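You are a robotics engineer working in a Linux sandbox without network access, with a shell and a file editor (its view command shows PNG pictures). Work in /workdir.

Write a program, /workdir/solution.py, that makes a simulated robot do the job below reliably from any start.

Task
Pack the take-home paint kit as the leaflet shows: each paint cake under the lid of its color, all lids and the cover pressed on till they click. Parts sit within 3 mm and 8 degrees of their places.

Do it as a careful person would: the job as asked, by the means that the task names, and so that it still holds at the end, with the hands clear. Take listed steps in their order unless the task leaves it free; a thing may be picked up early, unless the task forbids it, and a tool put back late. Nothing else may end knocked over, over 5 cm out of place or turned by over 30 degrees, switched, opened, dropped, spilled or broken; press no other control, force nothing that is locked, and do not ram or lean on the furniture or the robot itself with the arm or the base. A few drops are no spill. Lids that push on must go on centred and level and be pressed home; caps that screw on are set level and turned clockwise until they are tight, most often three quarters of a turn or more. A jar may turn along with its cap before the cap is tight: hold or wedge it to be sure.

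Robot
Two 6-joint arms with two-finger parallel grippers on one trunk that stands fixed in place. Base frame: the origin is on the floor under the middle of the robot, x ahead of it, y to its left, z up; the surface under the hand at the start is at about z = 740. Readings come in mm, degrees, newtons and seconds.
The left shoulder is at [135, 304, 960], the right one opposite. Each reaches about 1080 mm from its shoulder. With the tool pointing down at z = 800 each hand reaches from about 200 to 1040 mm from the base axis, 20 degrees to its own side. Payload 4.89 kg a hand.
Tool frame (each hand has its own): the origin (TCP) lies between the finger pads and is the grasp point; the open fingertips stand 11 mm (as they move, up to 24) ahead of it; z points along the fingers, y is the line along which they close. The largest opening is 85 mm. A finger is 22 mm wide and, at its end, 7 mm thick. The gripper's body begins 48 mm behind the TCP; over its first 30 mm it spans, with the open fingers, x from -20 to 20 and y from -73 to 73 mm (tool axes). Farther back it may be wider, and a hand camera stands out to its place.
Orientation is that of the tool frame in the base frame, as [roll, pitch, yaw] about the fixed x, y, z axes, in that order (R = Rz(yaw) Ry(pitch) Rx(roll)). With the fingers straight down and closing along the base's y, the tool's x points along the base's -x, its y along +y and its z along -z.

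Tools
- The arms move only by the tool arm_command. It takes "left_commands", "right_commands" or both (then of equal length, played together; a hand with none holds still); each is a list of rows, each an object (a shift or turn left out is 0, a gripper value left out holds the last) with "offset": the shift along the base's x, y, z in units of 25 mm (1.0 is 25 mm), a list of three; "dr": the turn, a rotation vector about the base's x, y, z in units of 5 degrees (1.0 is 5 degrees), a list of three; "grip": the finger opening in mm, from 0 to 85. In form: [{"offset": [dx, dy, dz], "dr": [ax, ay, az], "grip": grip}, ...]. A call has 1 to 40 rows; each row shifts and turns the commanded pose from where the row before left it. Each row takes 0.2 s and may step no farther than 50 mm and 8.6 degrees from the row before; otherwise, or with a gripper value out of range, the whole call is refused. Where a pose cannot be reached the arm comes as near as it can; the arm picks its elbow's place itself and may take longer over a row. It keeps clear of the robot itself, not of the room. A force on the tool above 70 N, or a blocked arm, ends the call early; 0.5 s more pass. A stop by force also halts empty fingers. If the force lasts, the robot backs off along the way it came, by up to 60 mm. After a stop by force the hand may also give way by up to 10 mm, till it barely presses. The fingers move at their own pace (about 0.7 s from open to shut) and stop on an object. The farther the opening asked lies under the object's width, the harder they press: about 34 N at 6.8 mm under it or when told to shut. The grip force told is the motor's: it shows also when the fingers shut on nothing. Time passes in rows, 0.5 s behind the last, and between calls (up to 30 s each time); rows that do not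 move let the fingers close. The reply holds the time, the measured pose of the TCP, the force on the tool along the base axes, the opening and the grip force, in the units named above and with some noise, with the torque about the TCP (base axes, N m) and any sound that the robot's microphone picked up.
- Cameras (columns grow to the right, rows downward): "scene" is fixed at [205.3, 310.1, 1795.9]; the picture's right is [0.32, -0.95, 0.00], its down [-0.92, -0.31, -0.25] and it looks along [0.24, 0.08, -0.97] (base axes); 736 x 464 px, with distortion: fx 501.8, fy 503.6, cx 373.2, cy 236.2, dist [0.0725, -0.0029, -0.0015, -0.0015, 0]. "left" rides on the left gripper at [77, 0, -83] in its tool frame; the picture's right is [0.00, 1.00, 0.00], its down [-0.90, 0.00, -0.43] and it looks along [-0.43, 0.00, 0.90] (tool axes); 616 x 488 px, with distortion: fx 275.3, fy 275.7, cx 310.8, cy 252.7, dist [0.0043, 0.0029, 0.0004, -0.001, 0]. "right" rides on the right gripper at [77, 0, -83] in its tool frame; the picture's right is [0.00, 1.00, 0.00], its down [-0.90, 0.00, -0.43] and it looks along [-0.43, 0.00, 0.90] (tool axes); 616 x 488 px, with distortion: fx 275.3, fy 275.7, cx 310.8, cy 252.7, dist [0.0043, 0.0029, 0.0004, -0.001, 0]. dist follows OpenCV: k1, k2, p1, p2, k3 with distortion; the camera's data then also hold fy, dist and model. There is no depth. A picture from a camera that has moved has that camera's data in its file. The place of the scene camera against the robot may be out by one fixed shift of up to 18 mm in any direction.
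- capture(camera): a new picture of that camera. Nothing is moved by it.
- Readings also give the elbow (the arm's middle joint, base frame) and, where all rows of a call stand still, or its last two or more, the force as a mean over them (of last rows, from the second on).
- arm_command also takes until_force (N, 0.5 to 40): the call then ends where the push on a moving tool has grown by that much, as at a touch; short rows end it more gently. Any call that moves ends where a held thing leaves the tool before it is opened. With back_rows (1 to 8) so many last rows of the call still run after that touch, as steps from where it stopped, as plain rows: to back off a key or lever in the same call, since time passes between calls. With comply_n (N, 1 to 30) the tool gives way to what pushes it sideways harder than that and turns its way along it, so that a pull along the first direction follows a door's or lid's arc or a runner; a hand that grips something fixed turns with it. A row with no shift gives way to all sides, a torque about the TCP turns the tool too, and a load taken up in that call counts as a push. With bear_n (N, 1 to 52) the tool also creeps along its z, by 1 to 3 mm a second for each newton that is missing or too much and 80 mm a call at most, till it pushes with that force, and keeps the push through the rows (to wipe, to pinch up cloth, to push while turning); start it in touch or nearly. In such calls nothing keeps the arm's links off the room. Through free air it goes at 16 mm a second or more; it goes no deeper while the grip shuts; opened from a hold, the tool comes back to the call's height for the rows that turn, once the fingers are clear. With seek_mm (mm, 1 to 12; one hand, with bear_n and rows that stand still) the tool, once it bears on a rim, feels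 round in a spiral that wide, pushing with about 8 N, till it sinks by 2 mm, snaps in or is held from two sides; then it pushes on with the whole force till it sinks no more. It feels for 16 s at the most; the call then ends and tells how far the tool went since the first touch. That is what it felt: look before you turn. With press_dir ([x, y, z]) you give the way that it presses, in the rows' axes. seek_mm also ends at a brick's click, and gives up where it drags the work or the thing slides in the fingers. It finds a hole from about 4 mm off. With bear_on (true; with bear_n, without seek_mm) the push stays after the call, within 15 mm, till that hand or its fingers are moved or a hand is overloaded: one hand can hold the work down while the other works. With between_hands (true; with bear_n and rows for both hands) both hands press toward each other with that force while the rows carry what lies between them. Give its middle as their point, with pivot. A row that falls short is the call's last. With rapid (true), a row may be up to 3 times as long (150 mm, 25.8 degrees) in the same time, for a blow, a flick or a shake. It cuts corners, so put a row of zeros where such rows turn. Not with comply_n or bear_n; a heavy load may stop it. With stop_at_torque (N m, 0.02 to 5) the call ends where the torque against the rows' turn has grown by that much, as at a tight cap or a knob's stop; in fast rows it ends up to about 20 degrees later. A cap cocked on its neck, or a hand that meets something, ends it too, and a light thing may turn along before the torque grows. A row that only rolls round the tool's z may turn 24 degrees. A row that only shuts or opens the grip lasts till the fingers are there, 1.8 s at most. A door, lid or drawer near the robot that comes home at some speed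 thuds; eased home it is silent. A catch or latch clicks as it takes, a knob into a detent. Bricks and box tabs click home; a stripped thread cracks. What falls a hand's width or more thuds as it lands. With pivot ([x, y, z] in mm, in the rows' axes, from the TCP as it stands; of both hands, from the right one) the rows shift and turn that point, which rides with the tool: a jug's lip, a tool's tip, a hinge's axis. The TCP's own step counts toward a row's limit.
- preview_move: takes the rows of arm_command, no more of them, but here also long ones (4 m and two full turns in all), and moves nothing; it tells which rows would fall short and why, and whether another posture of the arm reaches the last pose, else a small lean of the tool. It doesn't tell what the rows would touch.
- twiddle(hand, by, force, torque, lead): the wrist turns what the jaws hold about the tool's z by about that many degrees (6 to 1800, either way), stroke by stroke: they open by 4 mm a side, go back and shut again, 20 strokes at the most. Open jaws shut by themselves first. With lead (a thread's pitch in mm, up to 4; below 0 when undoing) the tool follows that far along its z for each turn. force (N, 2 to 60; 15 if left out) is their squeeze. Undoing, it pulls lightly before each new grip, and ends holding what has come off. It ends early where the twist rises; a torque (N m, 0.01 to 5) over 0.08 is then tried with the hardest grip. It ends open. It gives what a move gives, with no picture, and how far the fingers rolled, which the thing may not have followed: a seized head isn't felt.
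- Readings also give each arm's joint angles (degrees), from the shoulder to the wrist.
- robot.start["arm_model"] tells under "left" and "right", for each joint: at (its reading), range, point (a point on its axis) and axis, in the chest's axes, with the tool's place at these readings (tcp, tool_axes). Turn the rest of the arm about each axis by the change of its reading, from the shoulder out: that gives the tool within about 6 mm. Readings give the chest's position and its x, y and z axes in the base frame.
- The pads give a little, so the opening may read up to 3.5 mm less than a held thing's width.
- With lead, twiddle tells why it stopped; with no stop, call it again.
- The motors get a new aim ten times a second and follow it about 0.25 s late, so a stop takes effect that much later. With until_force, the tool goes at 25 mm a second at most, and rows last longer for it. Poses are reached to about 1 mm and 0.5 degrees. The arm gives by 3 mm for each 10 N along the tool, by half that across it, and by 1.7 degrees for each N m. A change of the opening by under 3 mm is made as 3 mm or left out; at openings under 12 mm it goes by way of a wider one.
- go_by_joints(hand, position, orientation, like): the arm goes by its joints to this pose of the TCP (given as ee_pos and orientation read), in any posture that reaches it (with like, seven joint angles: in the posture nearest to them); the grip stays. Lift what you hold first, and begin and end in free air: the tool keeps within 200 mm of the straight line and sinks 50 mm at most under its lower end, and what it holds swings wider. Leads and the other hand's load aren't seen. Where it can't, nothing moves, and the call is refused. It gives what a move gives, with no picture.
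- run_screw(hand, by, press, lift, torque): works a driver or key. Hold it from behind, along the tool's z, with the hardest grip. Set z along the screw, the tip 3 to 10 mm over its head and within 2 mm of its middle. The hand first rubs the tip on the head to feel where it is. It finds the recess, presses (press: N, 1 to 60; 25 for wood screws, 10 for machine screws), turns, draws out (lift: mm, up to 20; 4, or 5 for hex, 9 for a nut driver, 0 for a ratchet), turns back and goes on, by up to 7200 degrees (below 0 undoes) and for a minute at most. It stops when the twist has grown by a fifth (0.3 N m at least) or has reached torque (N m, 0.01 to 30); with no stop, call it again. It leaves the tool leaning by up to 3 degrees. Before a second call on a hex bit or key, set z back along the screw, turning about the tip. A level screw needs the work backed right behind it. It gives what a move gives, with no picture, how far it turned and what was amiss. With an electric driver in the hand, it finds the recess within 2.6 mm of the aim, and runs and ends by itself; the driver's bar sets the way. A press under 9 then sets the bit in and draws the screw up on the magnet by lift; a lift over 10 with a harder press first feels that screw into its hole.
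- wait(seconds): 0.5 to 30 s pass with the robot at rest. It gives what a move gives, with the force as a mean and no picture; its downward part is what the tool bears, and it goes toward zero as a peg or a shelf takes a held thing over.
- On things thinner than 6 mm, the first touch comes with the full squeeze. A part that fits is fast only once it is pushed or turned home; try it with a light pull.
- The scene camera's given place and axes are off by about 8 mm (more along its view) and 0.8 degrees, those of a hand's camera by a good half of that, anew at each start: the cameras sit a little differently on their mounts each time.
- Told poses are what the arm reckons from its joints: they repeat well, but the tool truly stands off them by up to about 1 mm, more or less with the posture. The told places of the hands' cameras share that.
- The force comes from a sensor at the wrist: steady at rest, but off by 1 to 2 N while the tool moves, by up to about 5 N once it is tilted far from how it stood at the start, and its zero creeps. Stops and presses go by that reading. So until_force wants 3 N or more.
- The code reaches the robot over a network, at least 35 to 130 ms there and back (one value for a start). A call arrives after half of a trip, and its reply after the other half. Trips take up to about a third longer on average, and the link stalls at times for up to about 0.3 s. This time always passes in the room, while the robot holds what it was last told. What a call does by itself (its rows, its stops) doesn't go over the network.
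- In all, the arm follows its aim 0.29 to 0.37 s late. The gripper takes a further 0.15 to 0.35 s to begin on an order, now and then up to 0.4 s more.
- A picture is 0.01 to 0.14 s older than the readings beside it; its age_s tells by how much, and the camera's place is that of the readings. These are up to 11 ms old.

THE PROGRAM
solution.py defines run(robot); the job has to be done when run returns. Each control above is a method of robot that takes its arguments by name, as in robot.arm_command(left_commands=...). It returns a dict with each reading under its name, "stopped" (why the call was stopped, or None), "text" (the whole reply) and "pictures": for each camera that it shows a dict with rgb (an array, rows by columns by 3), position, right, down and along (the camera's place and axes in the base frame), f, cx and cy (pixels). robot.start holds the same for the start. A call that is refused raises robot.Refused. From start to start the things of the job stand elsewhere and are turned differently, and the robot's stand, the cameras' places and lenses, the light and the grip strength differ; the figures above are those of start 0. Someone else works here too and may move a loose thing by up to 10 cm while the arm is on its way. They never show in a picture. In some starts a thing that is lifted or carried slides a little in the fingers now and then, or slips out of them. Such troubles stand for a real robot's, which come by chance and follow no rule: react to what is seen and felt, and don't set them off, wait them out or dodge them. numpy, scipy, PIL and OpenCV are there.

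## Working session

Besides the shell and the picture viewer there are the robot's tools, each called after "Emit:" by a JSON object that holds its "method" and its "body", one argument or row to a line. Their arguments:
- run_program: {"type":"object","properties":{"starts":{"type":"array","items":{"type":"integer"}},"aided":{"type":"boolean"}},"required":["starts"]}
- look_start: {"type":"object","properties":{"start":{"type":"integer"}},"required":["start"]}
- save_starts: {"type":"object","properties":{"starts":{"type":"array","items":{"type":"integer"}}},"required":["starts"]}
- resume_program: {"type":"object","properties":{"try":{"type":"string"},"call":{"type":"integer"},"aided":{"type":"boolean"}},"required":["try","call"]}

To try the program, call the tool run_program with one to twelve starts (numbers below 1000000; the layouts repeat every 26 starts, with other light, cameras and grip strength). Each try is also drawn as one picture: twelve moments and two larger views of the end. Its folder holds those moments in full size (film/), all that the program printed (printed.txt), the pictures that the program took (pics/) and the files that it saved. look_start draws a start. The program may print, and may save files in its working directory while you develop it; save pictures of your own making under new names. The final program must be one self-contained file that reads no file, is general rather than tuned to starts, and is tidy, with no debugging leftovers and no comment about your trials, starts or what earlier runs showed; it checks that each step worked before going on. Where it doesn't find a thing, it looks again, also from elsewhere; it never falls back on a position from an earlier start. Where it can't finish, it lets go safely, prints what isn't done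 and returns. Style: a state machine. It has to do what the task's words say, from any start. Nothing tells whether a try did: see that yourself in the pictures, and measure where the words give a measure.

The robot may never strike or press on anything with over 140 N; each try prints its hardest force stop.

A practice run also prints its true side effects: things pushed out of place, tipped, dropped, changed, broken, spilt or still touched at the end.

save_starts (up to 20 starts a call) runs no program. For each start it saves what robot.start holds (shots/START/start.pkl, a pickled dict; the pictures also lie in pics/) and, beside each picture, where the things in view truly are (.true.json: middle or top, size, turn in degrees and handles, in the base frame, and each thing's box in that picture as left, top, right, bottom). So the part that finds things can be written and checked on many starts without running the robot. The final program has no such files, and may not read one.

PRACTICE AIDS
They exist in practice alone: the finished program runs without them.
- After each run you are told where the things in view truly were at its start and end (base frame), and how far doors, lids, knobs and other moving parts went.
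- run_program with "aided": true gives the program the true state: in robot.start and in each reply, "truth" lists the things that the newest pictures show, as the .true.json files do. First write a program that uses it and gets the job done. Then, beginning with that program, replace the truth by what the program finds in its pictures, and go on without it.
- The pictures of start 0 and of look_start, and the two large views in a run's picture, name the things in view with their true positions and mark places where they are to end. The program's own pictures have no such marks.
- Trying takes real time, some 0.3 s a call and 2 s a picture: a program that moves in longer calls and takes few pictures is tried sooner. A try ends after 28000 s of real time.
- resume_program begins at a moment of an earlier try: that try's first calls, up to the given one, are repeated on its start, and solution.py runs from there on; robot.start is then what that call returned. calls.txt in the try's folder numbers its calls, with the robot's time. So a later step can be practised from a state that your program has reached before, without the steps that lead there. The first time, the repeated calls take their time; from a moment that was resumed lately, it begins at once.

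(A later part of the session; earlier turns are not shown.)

```bash
cd /workdir && cat src/c_arm.py src/f_plan.py
```

```text
# ------------------------------------------------------------ arms and hands

PAN_AXIS = np.array([60.0, 420.0, 960.0])  # of the left arm; the right one mirrors it
UPPER_ARM, FOREARM, WRIST_SIDE, WRIST_OUT, HAND = 425.0, 392.0, 134.0, 100.0, 242.0
JOINT_LOW = np.array([-160, -85, 8, -55, 20, -168])
JOINT_HIGH = np.array([160, 105, 156, 262, 160, 168])
MIRROR = np.diag([1.0, -1, 1, 1])
DOWN = np.diag([-1.0, 1, -1, 1])
CAMERA = np.array([77.0, 0, -83])  # in the tool frame
PARK = shifted(DOWN, (370, 560, 1100))
TRUNK = box((-200, 170), (-560, 560), (0, 810))
WIDE = 85.0
SQUEEZE = 10.0  # this far under a thing's width the fingers press with their whole force


def slanted(out, tilt):
    return out * np.sin(tilt)[..., None] + Z * np.cos(tilt)[..., None]


def forward(joints):
    """Tool poses of the left arm."""
    pan, shoulder, elbow, pitch, side, roll = np.radians(np.moveaxis(joints, -1, 0))
    out = compass(-np.degrees(pan))
    across = np.cross(Z, out)
    wrist = slanted(out, shoulder + elbow - pitch + np.pi / 2)
    z = np.cross(across, wrist) * np.sin(side)[..., None] - across * np.cos(side)[..., None]
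    x = np.cross(z, wrist) * np.sin(roll)[..., None] - wrist * np.cos(roll)[..., None]
    at = (PAN_AXIS + UPPER_ARM * slanted(out, shoulder) + FOREARM * slanted(out, shoulder + elbow)
          - WRIST_SIDE * across + WRIST_OUT * wrist + HAND * z)
    return frame(x, np.cross(z, x), z, at)


def inverse(tools):
    """Joint angles of the left arm (NaN out of reach) and the axis of its first wrist joint."""
    x, z = tools[..., :3, 0], tools[..., :3, 2]
    hub = origin(tools) - HAND * z - PAN_AXIS
    with np.errstate(invalid="ignore"):
        pan = heading(hub) + np.degrees(np.arcsin(WRIST_SIDE / length(hub[..., :2])))
        out = compass(pan)
        across = np.cross(Z, out)
        lean = np.arctan2(-z[..., 2], np.sum(z * out, -1))
        wrist = slanted(out, lean)
        knuckle = hub - WRIST_OUT * wrist
        far, high = np.sum(knuckle * out, -1), knuckle[..., 2]
        elbow = np.arccos((far**2 + high**2 - UPPER_ARM**2 - FOREARM**2) / (2 * UPPER_ARM * FOREARM))
        side = np.arccos(-np.sum(z * across, -1))
    shoulder = np.arctan2(far, high) - np.arctan2(FOREARM * np.sin(elbow), UPPER_ARM + FOREARM * np.cos(elbow))
    roll = np.arctan2(np.sum(x * np.cross(z, wrist), -1), -np.sum(x * wrist, -1))
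    joints = np.stack([-np.radians(pan), shoulder, elbow, shoulder + elbow + np.pi / 2 - lean, side, roll], -1)
    ends = [PAN_AXIS + knuckle + s * across for s in (0, 0.5 * WRIST_SIDE, 1.2 * WRIST_SIDE)]
    return np.degrees(joints), np.stack(ends, -2)


def tip_depth(opening):
    """How far the fingertips stand ahead of the TCP."""
    return np.sqrt(57.15**2 - (opening / 2 - 5.4) ** 2) - 32.85


def finger_boxes(opening):
    """Extents of the pads and links in the tool frame, fingertips first."""
    tip, inner = tip_depth(opening), opening / 2
    finger = [((-11, 11), (inner, inner + 7), (tip - 7, tip)),
              ((-11, 11), (inner, inner + 12.5), (tip - 38, tip - 7)),
              ((-15, 15), (inner, inner + 22), (tip - 55, tip - 38)),
              ((-20, 20), (0, max(inner + 33, 62)), (-78, min(tip - 55, -48)))]
    return [(xs, (s * ys[0], s * ys[1]), zs) for xs, ys, zs in finger for s in (-1, 1)]


@lru_cache(None)
def pad_points(opening):
    boxes = finger_boxes(opening)
    return np.concatenate([box(*b, 7.5) for b in boxes[:2]] + [box(*b, 16) for b in boxes[2:4]])


@lru_cache(None)
def hand_points(opening):
    pieces = finger_boxes(opening)[4:] + [((30, 100), (-19, 19), (-118, -81)), ((-59, -30), (-19, 19), (-122, -81))]
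    wrist = rings(*[(42, z) for z in (-80, -110, -140)], *[(52, z) for z in (-170, -210, -250, -300)], sides=12)
    return np.concatenate([box(*b, 22) for b in pieces] + [wrist])


class Terrain:
    """Height maps of convex obstacles, for testing whether the hand stays above them."""

    CORNER, SHAPE = np.array([-100, -1000]), (2300, 1500)

    def __init__(self, pieces, level):
        self.pieces = sorted((p for p in pieces if p[:, 2].max() > level), key=lambda piece: piece[:, 2].max())
        self.level, self.maps = level, {}

    def height(self, points, margin=0):
        """The highest top within margin of each point."""
        if margin not in self.maps:
            self.maps[margin] = np.full(self.SHAPE, int(10 * self.level), np.int16)
            for piece in self.pieces:
                fill(self.maps[margin], piece[:, :2] - self.CORNER, int(10 * piece[:, 2].max()), margin)
        cell = np.clip(np.nan_to_num(points[..., :2]) - self.CORNER + 0.5, 0, np.array(self.SHAPE[::-1]) - 1).astype(int)
        return self.maps[margin][cell[..., 1], cell[..., 0]] / 10

    def headroom(self, points, margin):
        """The least height above the terrain in each set of points."""
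        return (points[..., 2] - self.height(points, margin)).min(-1)


def line(start, end, step=40.0):
    """Poses along the straight way from start (left out) to end."""
    way = gap(start, end)
    count = max(1, int(np.ceil(max(length(way[:3]) / step, length(way[3:]) / 8))))
    return nudged(start, np.multiply.outer(np.arange(1, count + 1) / count, way))


class Arm:
    """One arm with its gripper and camera."""

    def __init__(self, robot, side, readings):
        self.robot, self.side, self.readings = robot, side, readings
        self.mirror = np.eye(4) if side == "left" else MIRROR
        self.base = place(self.mirror, PAN_AXIS[None])[0]
        self.park = self.mirrored(PARK)
        self.grip = WIDE
        self.lens = Lens()
        self.tray = None  # as this arm's camera sees it
        self.clicked = False

    def mirrored(self, tools):
        return self.mirror @ tools @ self.mirror

    def read(self, name):
        return np.asarray(self.readings[f"{self.side}_{name}"], float)

    @property
    def tool(self):
        turn = Rotation.from_euler("xyz", self.read("orientation"), degrees=True)
        return pose(self.read("ee_pos"), np.degrees(turn.as_rotvec()))

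    @property
    def opening(self):
        return float(self.read("opening"))

    @property
    def squeezes(self):
        """Whether something between the fingers keeps them from closing as far as told."""
        return self.opening > self.grip + 2.5

    def joints(self, tools):
        return inverse(self.mirrored(tools))[0]

    def reaches(self, tools, slack=0):
        joints = self.joints(tools)
        return ((joints > JOINT_LOW - slack) & (joints < JOINT_HIGH + slack)).all(-1)

    def clears(self, tools, terrain, opening):
        """Whether the hand behind the pads, the camera and the wrist keep off the terrain."""
        knuckle = place(self.mirror, inverse(self.mirrored(tools))[1])
        return ((terrain.headroom(place(tools, hand_points(opening)), 10) > 6)
                & (terrain.headroom(knuckle, 50) > 65))

    def roams(self, tools, terrain, load=None):
        """Whether the whole hand and its load are in free air."""
        openings = (self.grip, round(self.opening))
        points = np.concatenate([pad_points(opening) for opening in openings] + [load] * (load is not None))
        return self.clears(tools, terrain, max(openings)) & (terrain.headroom(place(tools, points), 10) > 5)

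    def send(self, rows, **options):
        """Run one call of rows given as nudges."""
        commands = [{"offset": (row[:3] / 25).tolist(), "dr": (row[3:] / 5).tolist(), "grip": float(self.grip)}
                    for row in rows]
        reply = self.robot.arm_command(**{f"{self.side}_commands": commands}, **options)
        self.readings.update(reply)
        self.clicked |= "snap" in str(reply.get("heard"))
        return reply

    def follow(self, path, **options):
        """Follow poses from where the tool stands; returns the last reply."""
        path = np.concatenate([[self.tool], path])
        rows = gap(path[:-1], path[1:])
        for first in range(0, len(rows), 40):
            reply = self.send(rows[first:first + 40], **options)
            if reply["stopped"]:
                break
        return reply

    def go(self, target, step=40.0, **options):
        return self.follow(line(self.tool, target, step), **options)

        self.grip = float(np.clip(round(opening, 1), 0, WIDE))
        self.send(np.zeros((1, 6)))

    def routes(self, target):
        """Paths to the target, lowest and straightest first."""
        start = self.tool
        for rise, straight in product((0, 30, 70, 130, 210), (True, False)):
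            level = min(origin(start)[2], origin(target)[2]) + rise
            ends = []
            for end in (start, target):
                out = (origin(end) - self.base) * (1, 1, 0)
                up = max(0, level - origin(end)[2])
                ends.append(shifted(end, up * (Z - 0.5 * unit(out) * (length(out) > 700))))
            first, last = self.joints(np.array(ends))
            if np.isnan([first, last]).any():
                continue
            share = np.linspace(0, 1, 400)[:, None]
            across = self.mirrored(forward(first + share * (last - first)))
            if straight:
                across[:, :3, 3] = origin(ends[0]) + share * (origin(ends[1]) - origin(ends[0]))
            steps = gap(across[:-1], across[1:])
            effort = np.cumsum(np.maximum(length(steps[:, :3]) / 42, length(steps[:, 3:]) / 7.5))
            marks = np.linspace(0, effort[-1], 2 + int(effort[-1]))[1:-1]
            path = [across[1 + np.searchsorted(effort, marks)], [ends[1]]]
            if length(gap(start, ends[0])) > 1:
                path.insert(0, np.concatenate([line(start, ends[0]), [ends[0]]]))
            if length(gap(ends[1], target)) > 1:
                path += [[ends[1]], line(ends[1], target)]
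            yield np.concatenate(path)

    def free_route(self, target, terrain, load):
        """The first route, with its start, that keeps in free air once it has risen into it."""
        for path in self.routes(target):
            poses = np.concatenate([[self.tool], path])
            probes = nudged(poses[:-1, None], gap(poses[:-1], poses[1:])[:, None] * [[0.25], [0.5], [0.75], [1]])
            probes = probes.reshape(-1, 4, 4)
            free = self.roams(probes, terrain, load)
            way = origin(probes - poses[0])
            rising = (length(way[:, :2]) < 0.55 * way[:, 2] + 1) & (np.cumsum(free) == 0)
            smooth = (abs(np.diff(self.joints(poses), axis=0)) < 30).all()
            if smooth and self.reaches(probes, 4).all() and (free | rising).all():
                return poses
        raise Setback("there is no free way for the arm")

    def travel(self, target, terrain, load=None):
        """Go to the target through free air; if it cannot be reached, come back."""
        routes = []
        for _ in range(2):
            routes.append(self.free_route(target, terrain, load))
            stopped = self.follow(routes[-1][1:])["stopped"]
            rest = gap(self.tool, target)
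            if length(rest[:3]) < 4 and length(rest[3:]) < 2:
                return
            if stopped:
                raise Setback(f"the arm was stopped: {stopped}")
        back = routes[0][length(gap(routes[0], self.tool)).argmin()::-1]
        self.follow(np.concatenate([line(self.tool, back[0]), back[1:]]))
        raise Setback("the arm fell short")

    def look(self):
        """A picture, placed by the tool's pose so that eye and hand agree."""
        picture = self.robot.capture(camera=self.side)["pictures"][self.side]
        return View(dict(picture, position=place(self.tool, CAMERA[None])[0]), self.lens, self.tool, self.opening)

    def vantage(self, point, distance, facing, terrain, slant=0):
        """A free tool pose whose camera has the point in the clear part of its picture.

        The camera faces as nearly as it can along the heading `facing`, and
        looks at the point about `slant` degrees more from the side than usual.
        """
        out = unit((point - self.base) * (1, 1, 0))
        options = np.array(list(product((0, 12, 24, 36, 48), np.arange(-180, 180, 15), (1, 0.85, 1.2))))
        tilt, swing, scale = options.T
        tools = turned(np.cross(out, Z), tilt) @ turned(Z, facing + swing) @ turned(Y, -slant) @ DOWN
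        aim = CAMERA + np.outer(distance * scale, unit(Z - 0.25 * X))
        tools = shifted(tools, point) @ pose(-aim)
        free = self.reaches(tools, -6) & self.roams(shifted(tools, -15 * Z), terrain)
        cost = np.where(free, tilt + abs(swing) / 2 + 60 * abs(scale - 1), np.inf)
        return tools[cost.argmin()] if free.any() else None


# ------------------------------------------------------------ planning a move

HOVER = 45.0  # how far from a grasp the straight approach begins
CLEARANCE = 1.2  # the least room under the fingertips
FAR = 1035.0  # beyond this distance from its base an arm cannot turn its hand freely


@dataclass
class Move:
    """How an arm takes a part from one pose to another."""
    cost: float
    arm: Arm
    part: Part
    width: float
    grasp: np.ndarray  # the tool in the part's frame
    source: np.ndarray
    opening: float
    target: np.ndarray
    release: float
    final: bool = False  # whether the target is the part's place in the tray


@lru_cache(None)
def grasps(part, hold):
    """Tool poses, in the part's frame, that hold it well, and how much speaks against each."""
    face = np.unique(box(hold.xs, (0, 0), hold.zs, 1.0), axis=0)
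    hand = np.concatenate([pad_points(hold.width + 3), pad_points(hold.width + 18), hand_points(hold.width)])
    asides = (0, -4, 4, -8, 8) + (-15, 15, -24, 24) * int(part.long)
    aside, depth = np.array(list(product(asides, (3, 4, 5, 6, 7, 8, 9, 10.5, 12, 14, 16, 19, 22, 26)))).T
    found, costs = [], []
    for lean in turned(Y, np.arange(-180, 180, 7.5)) @ DOWN:
        x, _, z = (face @ lean[:3, :3]).T
        tips = np.outer(x.mean() + aside, X) + np.outer(z.min() + depth, Z)
        inside = np.minimum(11 - abs(x - tips[:, :1]), tips[:, 2:] - z)
        share = (inside > 1.2) / (inside > 1.2).sum(1, keepdims=True).clip(1)
        middle = share @ face
        extent = np.sqrt(12 * abs(share @ (face**2).sum(1) - (middle**2).sum(1)))
        tools = turned(Z, hold.spin) @ lean @ pose(tips - tip_depth(hold.width) * Z)
        good = (extent > 3.5) & (inside.max(1) > 2.9)
        points = place(tools, hand)
        for piece in part.pieces:
            beyond = np.maximum(piece.points.min(0) - points, points - piece.points.max(0))
            good &= beyond.max(-1).min(-1) > CLEARANCE
        found.append(tools[good])
        costs.append(12 / extent[good] + 5 / inside.max(1)[good] + 0.04 * length(middle[good]))
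    return np.concatenate(found), np.concatenate(costs)


def proper_grips(part, firm=False):
    return [(hold.width, *grasps(part, hold)) for hold in part.holds if hold.firm or not firm]


def rough_grips(part):
    """Grips from straight above on whatever stands out of a wedged part."""
    if part.long:
        return []
    points, found = place(part.at, part.skin), {}
    top = np.append(origin(part.at)[:2], points[:, 2].max())
    for yaw, aside, depth in product(range(0, 360, 15), range(-12, 13, 4), (4.5, 7, 9.5, 12, 14.5, 17, 20, 24)):
        tips = pose(top - depth * Z, yaw * Z) @ DOWN @ pose(aside * X)
        local = place(np.linalg.inv(tips), points)
        inside = np.minimum(11 - abs(local[:, 0]), -local[:, 2])
        pinched, core = local[inside > 0], local[inside > 3, 1]
        if len(core) > 40:
            low, high = pinched[:, 1].min(), pinched[:, 1].max()
            taper = max(core.min() - low, high - core.max())
            skew = angle(pinched[pinched[:, 1] > high - 1].mean(0) - pinched[pinched[:, 1] < low + 1].mean(0), Y)
            if taper < 2.5 and skew < 30:
                width = 2 * round((high - low) / 2)
                tool = np.linalg.inv(part.at) @ tips @ pose((low + high) / 2 * Y - tip_depth(width) * Z)
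                found.setdefault(width, []).append((tool, 2 * taper + skew / 5))
    return [(width, *map(np.array, zip(*options))) for width, options in found.items()]


def withdrawn(tools, distance):
    """Tool poses moved as nearly upward as they can be while the pads stay in their planes."""
    closing = tools[..., :3, 1]
    return shifted(tools, distance * unit(Z - closing * closing[..., 2:]))


def stations(arm, tools, width, gaps, terrain):
    """How much speaks against each tool pose (inf if unusable), and how wide the fingers open there."""
    shape, tools = tools.shape[:-2], tools.reshape(-1, 4, 4)
    tilt, incline = angle(tools[:, :3, 2], -Z), abs(angle(tools[:, :3, 1], Z) - 90)
    tips = box((-11, 11), (-width / 2 - 7, width / 2 + 7), (tip_depth(width),) * 2)[::2]
    live = np.flatnonzero((tilt < 68) & (incline < 55))
    live = live[terrain.headroom(place(tools[live], tips), 1) > CLEARANCE]
    costs, openings = np.full(len(tools), np.inf), np.zeros(len(tools))
    for some in np.array_split(live, 1 + len(live) // 3000) if len(live) else ():
        some = some[arm.reaches(tools[some]) & arm.reaches(withdrawn(tools[some], HOVER + 15))]
        some = some[arm.clears(tools[some], terrain, width + gaps[0])]
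        _, _, elbow, _, side, roll = arm.joints(tools[some]).T
        posture = ((tilt[some] / 35) ** 2 + (incline[some] / 14) ** 2 + (40 - elbow).clip(0) / 12 + (20 - elbow).clip(0) / 4
                   + (abs(side - 90) / 60) ** 2 + (roll / 170) ** 2 + (abs(roll) - 150).clip(0) / 8)
        for spare in gaps:
            opening = min(width + spare, WIDE)
            pads = np.concatenate([pad_points(width), pad_points(opening)])
            points = place(tools[some], pads)
            tight, fair, roomy = (terrain.headroom(points, margin) for margin in (1, 3, 6))
            free = (tight > CLEARANCE) & (terrain.headroom(place(withdrawn(tools[some], 20), pads), 2) > CLEARANCE)
            cost = posture + 2 * (fair < CLEARANCE) + 0.7 * (roomy < CLEARANCE) + 0.6 * (tight < 2.4) + gaps[0] / spare
            better = free & (cost < costs[some])
            costs[some[better]], openings[some[better]] = cost[better], opening
    return costs.reshape(shape), openings.reshape(shape)


def best_move(arm, part, grips, targets, terrain):
    """The cheapest way for an arm to take a part to one of the targets, or None.

    Each of the grips is (width, tool poses in the part's frame, what speaks against each).
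    """
    at = part.at
    if not part.fold and abs(at[2, 2]) < 0.999:
        at = at @ turned(Z, heading(at[2, :3]))  # so that its y lies level
    sources, moves = at @ part.spins(), []
    for width, tools, costs in grips if len(targets) else ():
        picks, openings = stations(arm, sources[:, None] @ tools, width, (17, 9), terrain)
        good = np.flatnonzero(np.isfinite(picks.min(0)))
        puts, releases = stations(arm, targets[:, None] @ tools[good], width, (9, 4), terrain)
        total = costs[good] + picks.min(0)[good] + puts.min(0)
        if np.isfinite(total).any():
            k = total.argmin()
            i, j = picks[:, good[k]].argmin(), puts[:, k].argmin()
            moves.append(Move(total[k], arm, part, width, tools[good[k]], sources[i], openings[i, good[k]],
                              targets[j], releases[j, k]))
    return cheapest(moves)


def fingertips_on(arm, point, terrain):
    """The best tool pose that puts the shut fingertips on a point."""
    leans = np.arange(-52.5, 53, 7.5)
    tips = turned(Y, leans) @ DOWN @ pose(np.outer(np.sign(leans), 11 * X) - tip_depth(0) * Z)
    tools = (pose(point, np.outer(np.arange(0, 360, 15), Z))[:, None] @ tips).reshape(-1, 4, 4)
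    costs = stations(arm, tools, 0, (2,), terrain)[0] + length(gap(arm.tool, tools)[:, 3:]) / 60
    if np.isinf(costs).all():
        raise Setback("the fingers cannot get at it")
    return tools[costs.argmin()]


def best_drag(arm, part, terrain):
    """How to pinch a far part's handle and draw it nearer: (tool pose, where the part goes), or None.

    The fingers may come down askew to the handle; they turn it as they close.
    """
    out = (origin(part.at) - arm.base) * (1, 1, 0)
    pulls = np.concatenate([far * compass(heading(-out) + np.arange(-60, 61, 15)) for far in (25, 45, 65)])
    hold, shares, drags = part.holds[0], np.linspace(0, 1, 4), []
    pinches, demerits = grasps(part, hold)
    off_middle = abs(origin(pinches @ pose((tip_depth(hold.width) - 5) * Z))[:, 0])
    for twist in range(-60, 61, 10) if length(out) > FAR else ():
        turns = part.at @ turned(Z, shares * twist)
        ways = shifted(turns[:, None, None], np.multiply.outer(shares, pulls))
        free = terrain.headroom(place(ways, part.shell), 6).min((0, 1)) > -3
        gains = free * (length(out) - length(out + pulls))
        tools = (turns[-1] @ part.spins())[:, None] @ pinches
        costs = demerits + off_middle * abs(twist) / 120 + stations(arm, tools, hold.width, (WIDE,), terrain)[0]
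        if gains.max() > 10 and np.isfinite(costs).any():
            drags.append((costs.min() + abs(twist) / 10 - gains.max() / 10,
                          tools.reshape(-1, 4, 4)[costs.argmin()], shifted(turns[-1], pulls[gains.argmax()])))
    return min(drags, key=lambda drag: drag[0])[1:] if drags else None


def open_side(arm, part, terrain):
    """The level direction in which a part has most room; one that lies is rolled across its axis."""
    rolls = not part.fold and abs(part.at[2, 2]) < 0.5
    ways = compass(heading(part.at[:3, 2]) + np.arange(90, 450, 180 if rolls else 45))
    moved = shifted(part.at, 20 * ways)
    crowding = terrain.height(place(moved, part.shell), 8).mean(1)
    return ways[np.argmin(crowding + length(origin(moved) - arm.base) / 40)]


def cheapest(moves):
    return min(filter(None, moves), key=lambda move: move.cost, default=None)


def resting_places(part, up, tray, terrain, arms):
    """Poses of a part on the roomiest free spots of the board that all these arms reach."""
    cells = np.array(list(product(np.arange(*BOARD_X, 22), np.arange(*BOARD_Y, 22), [BOARD])))
    turns = (turned(Z, np.arange(0, 360, 15))[:, None] @ swung(up, Z) @ turned(Z, [0, 180])).reshape(-1, 4, 4)
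    spots = place(tray, cells)
    room = sum(terrain.height(spots, margin) < spots[:, 2] + 1 for margin in (30, 45, 60, 80, 105))
    far = np.max([length((spots - arm.base)[:, :2]) for arm in arms], 0)
    merit = room - abs(far - 680) / 150 - (far - 880).clip(0) / 15
    found = []
    while len(found) < 3 and merit.max() > -12:
        best = merit.argmax()
        poses = shifted(turns, cells[best] + part.depth(turns[0]) * Z)
        feet = place(poses, part.shell)
        on_board = ((feet[..., :2] > (BOARD_X[0] + 6, BOARD_Y[0] + 6))
                    & (feet[..., :2] < (BOARD_X[1] - 6, BOARD_Y[1] - 6))).all((1, 2))
        good = on_board & (terrain.headroom(place(tray, feet), 15) > -1)
        if good.any():
            found.append(tray @ poses[good])
        merit[length(cells - cells[best]) < (70 if good.any() else 1)] = -np.inf
    return np.concatenate(found + [np.zeros((0, 4, 4))])
```

```bash
cd /workdir && cat src/g_job.py; sed -n 1,215p src/h_states.py
```

```text
# ------------------------------------------------------------- the workplace

class Workplace:
    """The arms, and what is known of the things on the table."""

    def __init__(self, robot):
        readings = dict(robot.start)
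        self.robot = robot
        self.arms = [Arm(robot, side, readings) for side in ("left", "right")]
        self.arm = self.home = self.arms[0]  # the working arm, and the one nearest to the tray
        self.tray = None
        self.leaflet = []  # convex pieces that enclose it
        self.parts = kit()
        self.cover = self.parts[-1]

    def other(self, arm):
        return self.arms[arm is self.arms[0]]

    def goal(self, part):
        return self.tray @ part.goal

    def fits(self, part, at):
        """Whether a pose of a part counts as its place."""
        shift, turn = part.error(at, self.goal(part))
        return shift < 3 and turn < 8

    def placed(self, *without):
        """The parts whose place is known."""
        return [part for part in self.parts if part.at is not None and part not in without]

    def packed(self):
        """Convex pieces of the parts that are in the tray."""
        return [hull for part in self.parts if part.done for hull in part.hulls(part.at)]

    def obstacles(self, arm, idle_hand, *without):
        """Convex pieces that an arm has to keep off."""
        def column(foot, radius, top):
            return rings((radius, 0), (radius, top), sides=12) + foot * (1, 1, 0)

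        idle_arm = np.concatenate([column(self.other(arm).base, 250, 1500), column(origin(idle_hand), 115, 1500)])
        pieces = [TRUNK, column(arm.base, 85, 1050), idle_arm]
        if self.tray is not None:
            pieces += [place(self.tray, piece) for piece in FIXTURES + STANDS] + self.leaflet
        return pieces + [hull for part in self.placed(*without) for hull in part.hulls(part.at)]

    def ground(self, arm, *without):
        """The terrain for picking up and putting down."""
        table = TABLE_Z if self.tray is None else origin(self.tray)[2] + TABLE
        return Terrain(self.obstacles(arm, self.other(arm).park, *without), table)

    def airway(self, arm, *without):
        """The terrain for travelling: it leaves room for things that are not yet seen or have been moved."""
        level = 1010 if self.tray is None else 825 if self.cover.at is None else origin(self.tray)[2] + 22
        return Terrain(self.obstacles(arm, self.other(arm).tool, *without), level)

    def adopt(self, tray):
        """Go over to another estimate of the tray's pose, and take the parts along."""
        for part in self.placed():
            part.at = tray @ np.linalg.inv(self.tray) @ part.at
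        self.tray = tray

    def park(self, arm):
        if length(origin(arm.tool) - origin(arm.park)) > 50:
            arm.travel(arm.park, self.airway(arm))

    def take_over(self, arm):
        """Make this the working arm, with the other one out of its way."""
        self.park(self.other(arm))
        self.arm = arm
        if arm.tray is not None:
            self.adopt(arm.tray)

    def nearest_arm(self, point):
        """The working arm, unless the point is far out for it and nearer to the other one."""
        return min((arm for arm in self.arms if arm.lens.calibrated),
                   key=lambda arm: max(900, length(point - arm.base)) + (arm is not self.arm))

    def outward(self, point):
        return heading(point - self.arm.base)

    def views(self, stops):
        """Pictures from the working arm, for each (point, distance, facing, slant) that it can get to."""
        terrain, views = self.airway(self.arm), []
        self.arm.grip = WIDE
        for point, distance, facing, slant in stops:
            tool = self.arm.vantage(point, distance, facing, terrain, slant)
            if tool is not None:
                self.arm.travel(tool, terrain)
                views.append(self.arm.look())
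        return views

    def overviews(self):
        """Ever more pictures of the table, from ever more places."""
        yield [View(picture, Lens()) for picture in self.robot.start["pictures"].values()]
        for arm in self.arms:
            self.park(arm)
        yield [View(self.robot.capture(camera="scene")["pictures"]["scene"], Lens())]
        for arm, (x, y) in product(self.arms, [(520, 500), (750, 100), (750, 500), (500, 100)]):
            self.take_over(arm)
            point = place(arm.mirror, np.array([[x, y, TABLE_Z]]))[0]
            yield self.views([(point, 420, self.outward(point), 0)])

    def tray_views(self):
        centre = origin(self.tray)
        facing = self.outward(centre)
        stops = [(-80, 250, 0, 0), (0, 190, -80, 0), (0, 220, -150, 0), (0, 160, 0, 0), (0, 220, 0, 25),
                 (0, 190, 80, 0), (0, 220, 150, 0), (80, 250, 0, 0)]
        return self.views([(centre + aside * compass(facing + 90), distance, facing + swing, slant)
                           for aside, distance, swing, slant in stops])

    def table_views(self, x, distance):
        """Pictures along the board and back, on a line at x in the tray frame."""
        points = place(self.tray, np.array([[x, y, BOARD] for y in (-330, -110, 110, 330)]))
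        along = heading(self.tray[:3, 1])
        return self.views([(point, distance, along, 0) for point in points]
                          + [(point, distance, along + 180, 0) for point in points[::-1]])

    def close_views(self, part):
        """Pictures of a part from three sides, two of which face along its axis."""
        axis = part.at[:3, 2] if abs(part.at[2, 2]) < 0.97 else part.at[:3, 1]
        centre = origin(part.at)
        across = min(heading(axis) + np.array([-90, 90]), key=lambda way: angle(compass(way), centre - self.arm.base))
        return self.views([(centre, 165, across + swing, 25) for swing in (-90, 0, 90)])

    def search(self, views):
        if not views:
            raise Setback("the camera cannot get near it")
        return Survey(views, self.tray, self.leaflet, self.packed())

    def sight(self, view, part, at):
        """A picture with a mask of the things that hide a part or look like it."""
        eye = origin(view.camera)
        others = [other for other in self.placed(part, self.cover) if other.colour == part.colour
                  or length(origin(other.at) - eye) < length(origin(at) - eye) - 5]
        stands = [place(self.tray, stand) for stand in STANDS]
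        return view, view.hidden(stands + [hull for other in others for hull in other.hulls(other.at)])

    def buried(self, part):
        """Whether another loose part lies on this one."""
        higher = [hull for other in self.placed(part) if not other.done and other.at[2, 3] > part.at[2, 3] + 3
                  for hull in other.hulls(other.at)]
        return Terrain(higher, 0).height(place(part.at, 0.7 * part.shell)).max() > 0

    def direct_move(self, part, arm):
        """A move straight to the part's place in the tray, or None."""
        beneath = [other for other in self.parts if other.done and part.click and other.colour == part.colour]
        targets = shifted(self.goal(part), part.drop * Z) @ part.spins()
        move = best_move(arm, part, proper_grips(part, firm=True), targets, self.ground(arm, part, *beneath))
        return move and replace(move, final=True)

    def side_move(self, part, arm, rough=False):
        """A move to a free spot of the board, the right way up if that can be done, or None."""
        terrain = self.ground(arm, part)
        grips = rough_grips(part) if rough else proper_grips(part)
        for rank, up in enumerate(part.stances[:3] + [part.at[2, :3]]):
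            targets = resting_places(part, up, self.tray, terrain, {arm, self.home})
            move = best_move(arm, part, grips, targets, terrain)
            if move:
                return replace(move, cost=move.cost + 12 * rank)
        return None

    def next_move(self, part):
        """The best move for a part or else for a neighbour that is in the way, or None."""
        arms, moves = (self.arm, self.other(self.arm)), []
        options = [(self.direct_move, 0), (self.side_move, 12)] * (not self.buried(part))
        for (plan, detour), arm in product(options, arms):
            extra = detour + (arm is not self.arm) * (2 if arm.lens.calibrated else 30)
            if not moves or cheapest(moves).cost > extra + 5:
                move = plan(part, arm)
                moves += [replace(move, cost=move.cost + extra)] if move else []
        if moves:
            return cheapest(moves)
        apart = {other: length(place(other.at, other.shell)[:, None] - place(part.at, part.shell)).min()
                 for other in self.placed(part) if not other.done}
        near = [other for other in sorted(apart, key=apart.get) if apart[other] < 60]
        for (other, rough), arm in product([*product(near, [False]), *product([part] + near, [True])], arms):
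            move = not self.buried(other) and self.side_move(other, arm, rough)
            if move:
                return move
        return None

# ---------------------------------------------------------- the state machine

State = Enum("State", "FIND_TRAY CALIBRATE SURVEY TRACK CHOOSE FIND PLAN DRAG NUDGE AIM GRASP CARRY ALIGN "
                      "INSERT RELEASE VERIFY PRESS INSPECT RECOVER PUT_BACK DONE")

MOST_SETBACKS = 10  # for each part
SEEN = 0.4  # the least share of a part's outline that has to agree with a picture
SURE = 0.62


class Job(Workplace):
    """Each state is a method that does one step, checks it and names the next state."""

    def __init__(self, robot):
        super().__init__(robot)
        self.part = self.parts[0]
        self.move = None
        self.held = None  # the pose of the held part in the tool frame
        self.insertions = 0
        self.jolted = False  # whether the board may have shifted
        self.inspected = False

    def run(self):
        state, trouble = State.FIND_TRAY, None
        while state is not State.DONE:
            try:
                state = getattr(self, state.name.lower())()
            except (Setback, self.robot.Refused) as setback:
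                trouble = setback
                self.part.setbacks += 1
                state = State.RECOVER if self.part.setbacks <= MOST_SETBACKS else State.DONE
        self.finish(trouble)

    def find_tray(self):
        for views in filter(None, self.overviews()):
            matches = [spot_tray(view, np.array([650, 150]), 720, 4, np.arange(0, 360, 6)) for view in views]
            score, rough = max(matches, key=lambda match: match[0])
            if score < 0.7:
                continue
            self.home = min(self.arms, key=lambda arm: length(origin(rough) - arm.base))
            self.take_over(self.home)
            for view in self.views([(origin(rough), 380, self.outward(origin(rough)), 0)]):
                yaws = heading(rough[:3, 0]) + np.add.outer((0, 180), np.arange(-8, 9, 2)).ravel()
                score, tray = spot_tray(view, origin(rough), 220, 2, yaws)
                if score > 0.6:
                    tray, marks = fit_tray(view, tray, np.array([9, 9, 9, 1, 1, 3]), (4, 3, 2))
                    if len(marks[0]) > 0.55 * len(EDGE_POINTS):
                        self.tray = pose(np.append(origin(tray)[:2], TABLE_Z - TABLE), heading(tray[:3, 0]) * Z)
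                        self.leaflet = leaflet_stand(self.tray @ pose((145, 0, TABLE)), 320)
                        return State.CALIBRATE
        raise Setback("the tray is not to be seen")

    def calibrate(self):
        arm, views = self.arm, self.tray_views()
        arm.tray, mount = fit_mount(views, self.tray, self.packed())
        arm.lens = Lens(mount, white_balance(views, arm.tray, mount), calibrated=True)
        self.adopt(arm.tray)
        other = self.other(arm)
        if not other.lens.calibrated and length((origin(self.tray) - other.base)[:2]) < 1000:
            self.take_over(other)
            return State.CALIBRATE
        return State.FIND if self.placed() else State.SURVEY

    def survey(self):
        self.take_over(self.home)
        loose, views = [part for part in self.parts if not part.done], []
        for x, distance in [(-30, 310), (-150, 260), (90, 260), (-30, 430)]:
            views += self.table_views(x, distance)
            self.leaflet = leaflet_stand(spot_leaflet(views, self.tray), LEAFLET_HALF)
            survey = self.search(views)
            for part in loose:
                part.at, part.sure = None if part.stand is None else self.tray @ part.stand, False
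            for colour in COLOURS:
                group = [part for part in loose if part.colour == colour and part.at is None]
                for part, (at, agreement) in zip(group, group and survey.locate(group, self.placed())):
                    if agreement > SEEN:
                        part.at, part.sure = at, agreement > SURE and at[2, 2] > 0.999
            if len(self.placed()) == len(self.parts):
                break
        if self.part.at is None:
            self.part.setbacks += MOST_SETBACKS // 3
            raise Setback("it is not to be seen")
        return State.CHOOSE

    def track(self):
        """See whether the board has shifted, and the tray with it."""
        self.take_over(self.nearest_arm(origin(self.tray)))
        centre, self.jolted = origin(self.tray), False
        for view in self.views([(centre, 250, self.outward(centre), 0)]):
            _, rough = spot_tray(view, centre, 250, 1.5, heading(self.tray[:3, 0]) + np.arange(-12, 13, 1.5))
            hiding = [hull for part in self.placed(self.cover) for hull in part.hulls(part.at)]
            fits = [fit_tray(view, shifted(start, (centre[2] - start[2, 3]) * Z), (3, 3, 0.01, 0.01, 0.01, 1), (4, 3, 2, 2), hiding)
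                    for start in (self.tray, rough) if start is not None]
            tray, marks = max(fits, key=lambda fit: len(fit[1][0]))
            if len(marks[0]) > 100 and length(gap(self.tray, tray) * (1, 1, 1, 2, 2, 2)) > 1.5:
                for arm in self.arms:
                    arm.tray = None if arm.tray is None else tray @ np.linalg.inv(self.tray) @ arm.tray
                self.adopt(tray)
        return State.FIND

    def choose(self):
        left = [part for part in self.parts if not part.done]
        if not left:
            return State.DONE
        self.part = left[0]
        if self.part.setbacks > MOST_SETBACKS:
            raise Setback("it cannot be brought to its place")
        return State.INSPECT if len(left) == 1 and not self.inspected else State.FIND

    def find(self):
        """Look closely at a part unless it is known to stand upright on level ground."""
        part = self.part
        if self.jolted:
            return State.TRACK
        if part.at is None:
            return State.SURVEY
        if part.sure:
            return State.PLAN
        self.take_over(self.nearest_arm(origin(part.at)))
        for _ in range(3):
            views = self.close_views(part)
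            survey = self.search(views)
            at, agreement = max(survey.refine(part, part.at), *survey.locate([part], self.placed(part)),
                                key=lambda fit: fit[1])
            if agreement < SEEN:
                break
            near = length(origin(at) - origin(part.at)) < 20 and (at[2, 2] > 0.97 or angle(at[:3, 2], part.at[:3, 2]) % 155 < 25)
            part.at = at
            if near:
                part.at, part.sure = right_way_round(part, survey.sights, at), True
                return State.PLAN
        part.at = part.stand = None
        raise Setback("it is no longer where it was")

    def plan(self):
        if self.fits(self.part, self.part.at) and (self.part.snapped or not self.part.click):
            return State.VERIFY
        if self.part is self.cover:
            self.take_over(self.nearest_arm(origin(self.cover.at)))
            if best_drag(self.arm, self.cover, self.ground(self.arm, self.cover)):
                return State.DRAG
        move = self.next_move(self.part)
        if move is None:
            return State.NUDGE
        if move.arm is not self.arm:
            self.take_over(move.arm)
            return State.PLAN if self.arm.lens.calibrated else State.CALIBRATE
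        self.part, self.move = move.part, move
        return State.AIM if self.part.sure else State.FIND

    def hover(self, tool, terrain, load=None, asides=(0,)):
        """Travel to the lowest free pose over a tool pose, if possible with a step aside for a better view."""
        for rise, aside in product(HOVER + np.array([0, 15, 35, 60]), asides):
            above = withdrawn(tool, rise)
            poses = np.array([above, shifted(above, -aside * unit(tool[:3, 0] * (1, 1, 0)))])
            if (self.arm.reaches(poses, 2) & self.arm.roams(poses, terrain, load)).all():
                return self.arm.travel(poses[1], terrain, load)
        raise Setback("there is no room above it")

    def touch(self, point):
        """Put the shut fingertips lightly on a point on top of the current part."""
        arm = self.arm
        tool = fingertips_on(arm, point, self.ground(arm, self.part))
        arm.grip = 0.0
        self.hover(tool, self.airway(arm))
        arm.go(shifted(tool, 8 * Z))
        if not arm.go(shifted(tool, -12 * Z), 2, until_force=4)["stopped"]:
            raise Setback("the fingers did not meet it")

    def drag(self):
        """Draw the cover nearer by its handle."""
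        part, arm = self.part, self.arm
        tool, target = best_drag(arm, part, self.ground(arm, part))
        arm.grip = WIDE
        self.hover(tool, self.airway(arm))
        self.close_on(tool, part.holds[0].width)
        if arm.squeezes:
            arm.go(shifted(arm.tool, origin(target) - origin(part.at) + 1.5 * Z), 5, until_force=12)
            part.at = target
        arm.set_grip(arm.opening + 20)
        arm.go(withdrawn(arm.tool, HOVER), 15)
        part.sure = False
        return self.detour()

    def nudge(self):
        """With the fingertips on top of it, roll or push a part that cannot be taken toward free room."""
        part = self.part
        self.take_over(self.nearest_arm(origin(part.at)))
        arm, self.jolted = self.arm, True
        way = open_side(arm, part, self.ground(arm, part))
        self.touch(part.top() - 3 * way)
        arm.go(shifted(arm.tool, -2.5 * Z))
        arm.go(shifted(arm.tool, 24 * way - 2.5 * Z), 3)
        arm.go(shifted(arm.tool, HOVER * Z), 15)
        part.at, part.sure = shifted(part.at, 10 * way), False
        return self.detour()

    def detour(self):
        """Count a move that did not bring the part to its place."""
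        self.part.setbacks += 1
        return State.CHOOSE

    def aim(self):
        """Look at the part once more from right above it."""
        part, move = self.part, self.move
        self.arm.grip = move.opening
        self.hover(move.source @ move.grasp, self.airway(self.arm))
        sight = self.sight(self.arm.look(), part, move.source)
        doubt = (2, 2, 0.05, 0.05, 0.05, 3) if levelled(part, part.at, 0.5) is not None else (1, 1, 0.5, 1, 1, 1)
        at, agreement = fit_part(part, [sight], move.source, doubt, (6, 3, 2, 2))
        if part.stand is None and (agreement < SEEN or length(origin(at) - origin(move.source)) > 4):
            raise Setback("it is not where it was")
        if at[2, 2] > 0.7 and right_way_round(part, [sight], at) is not at:
            part.at = part.reversed(at)
```

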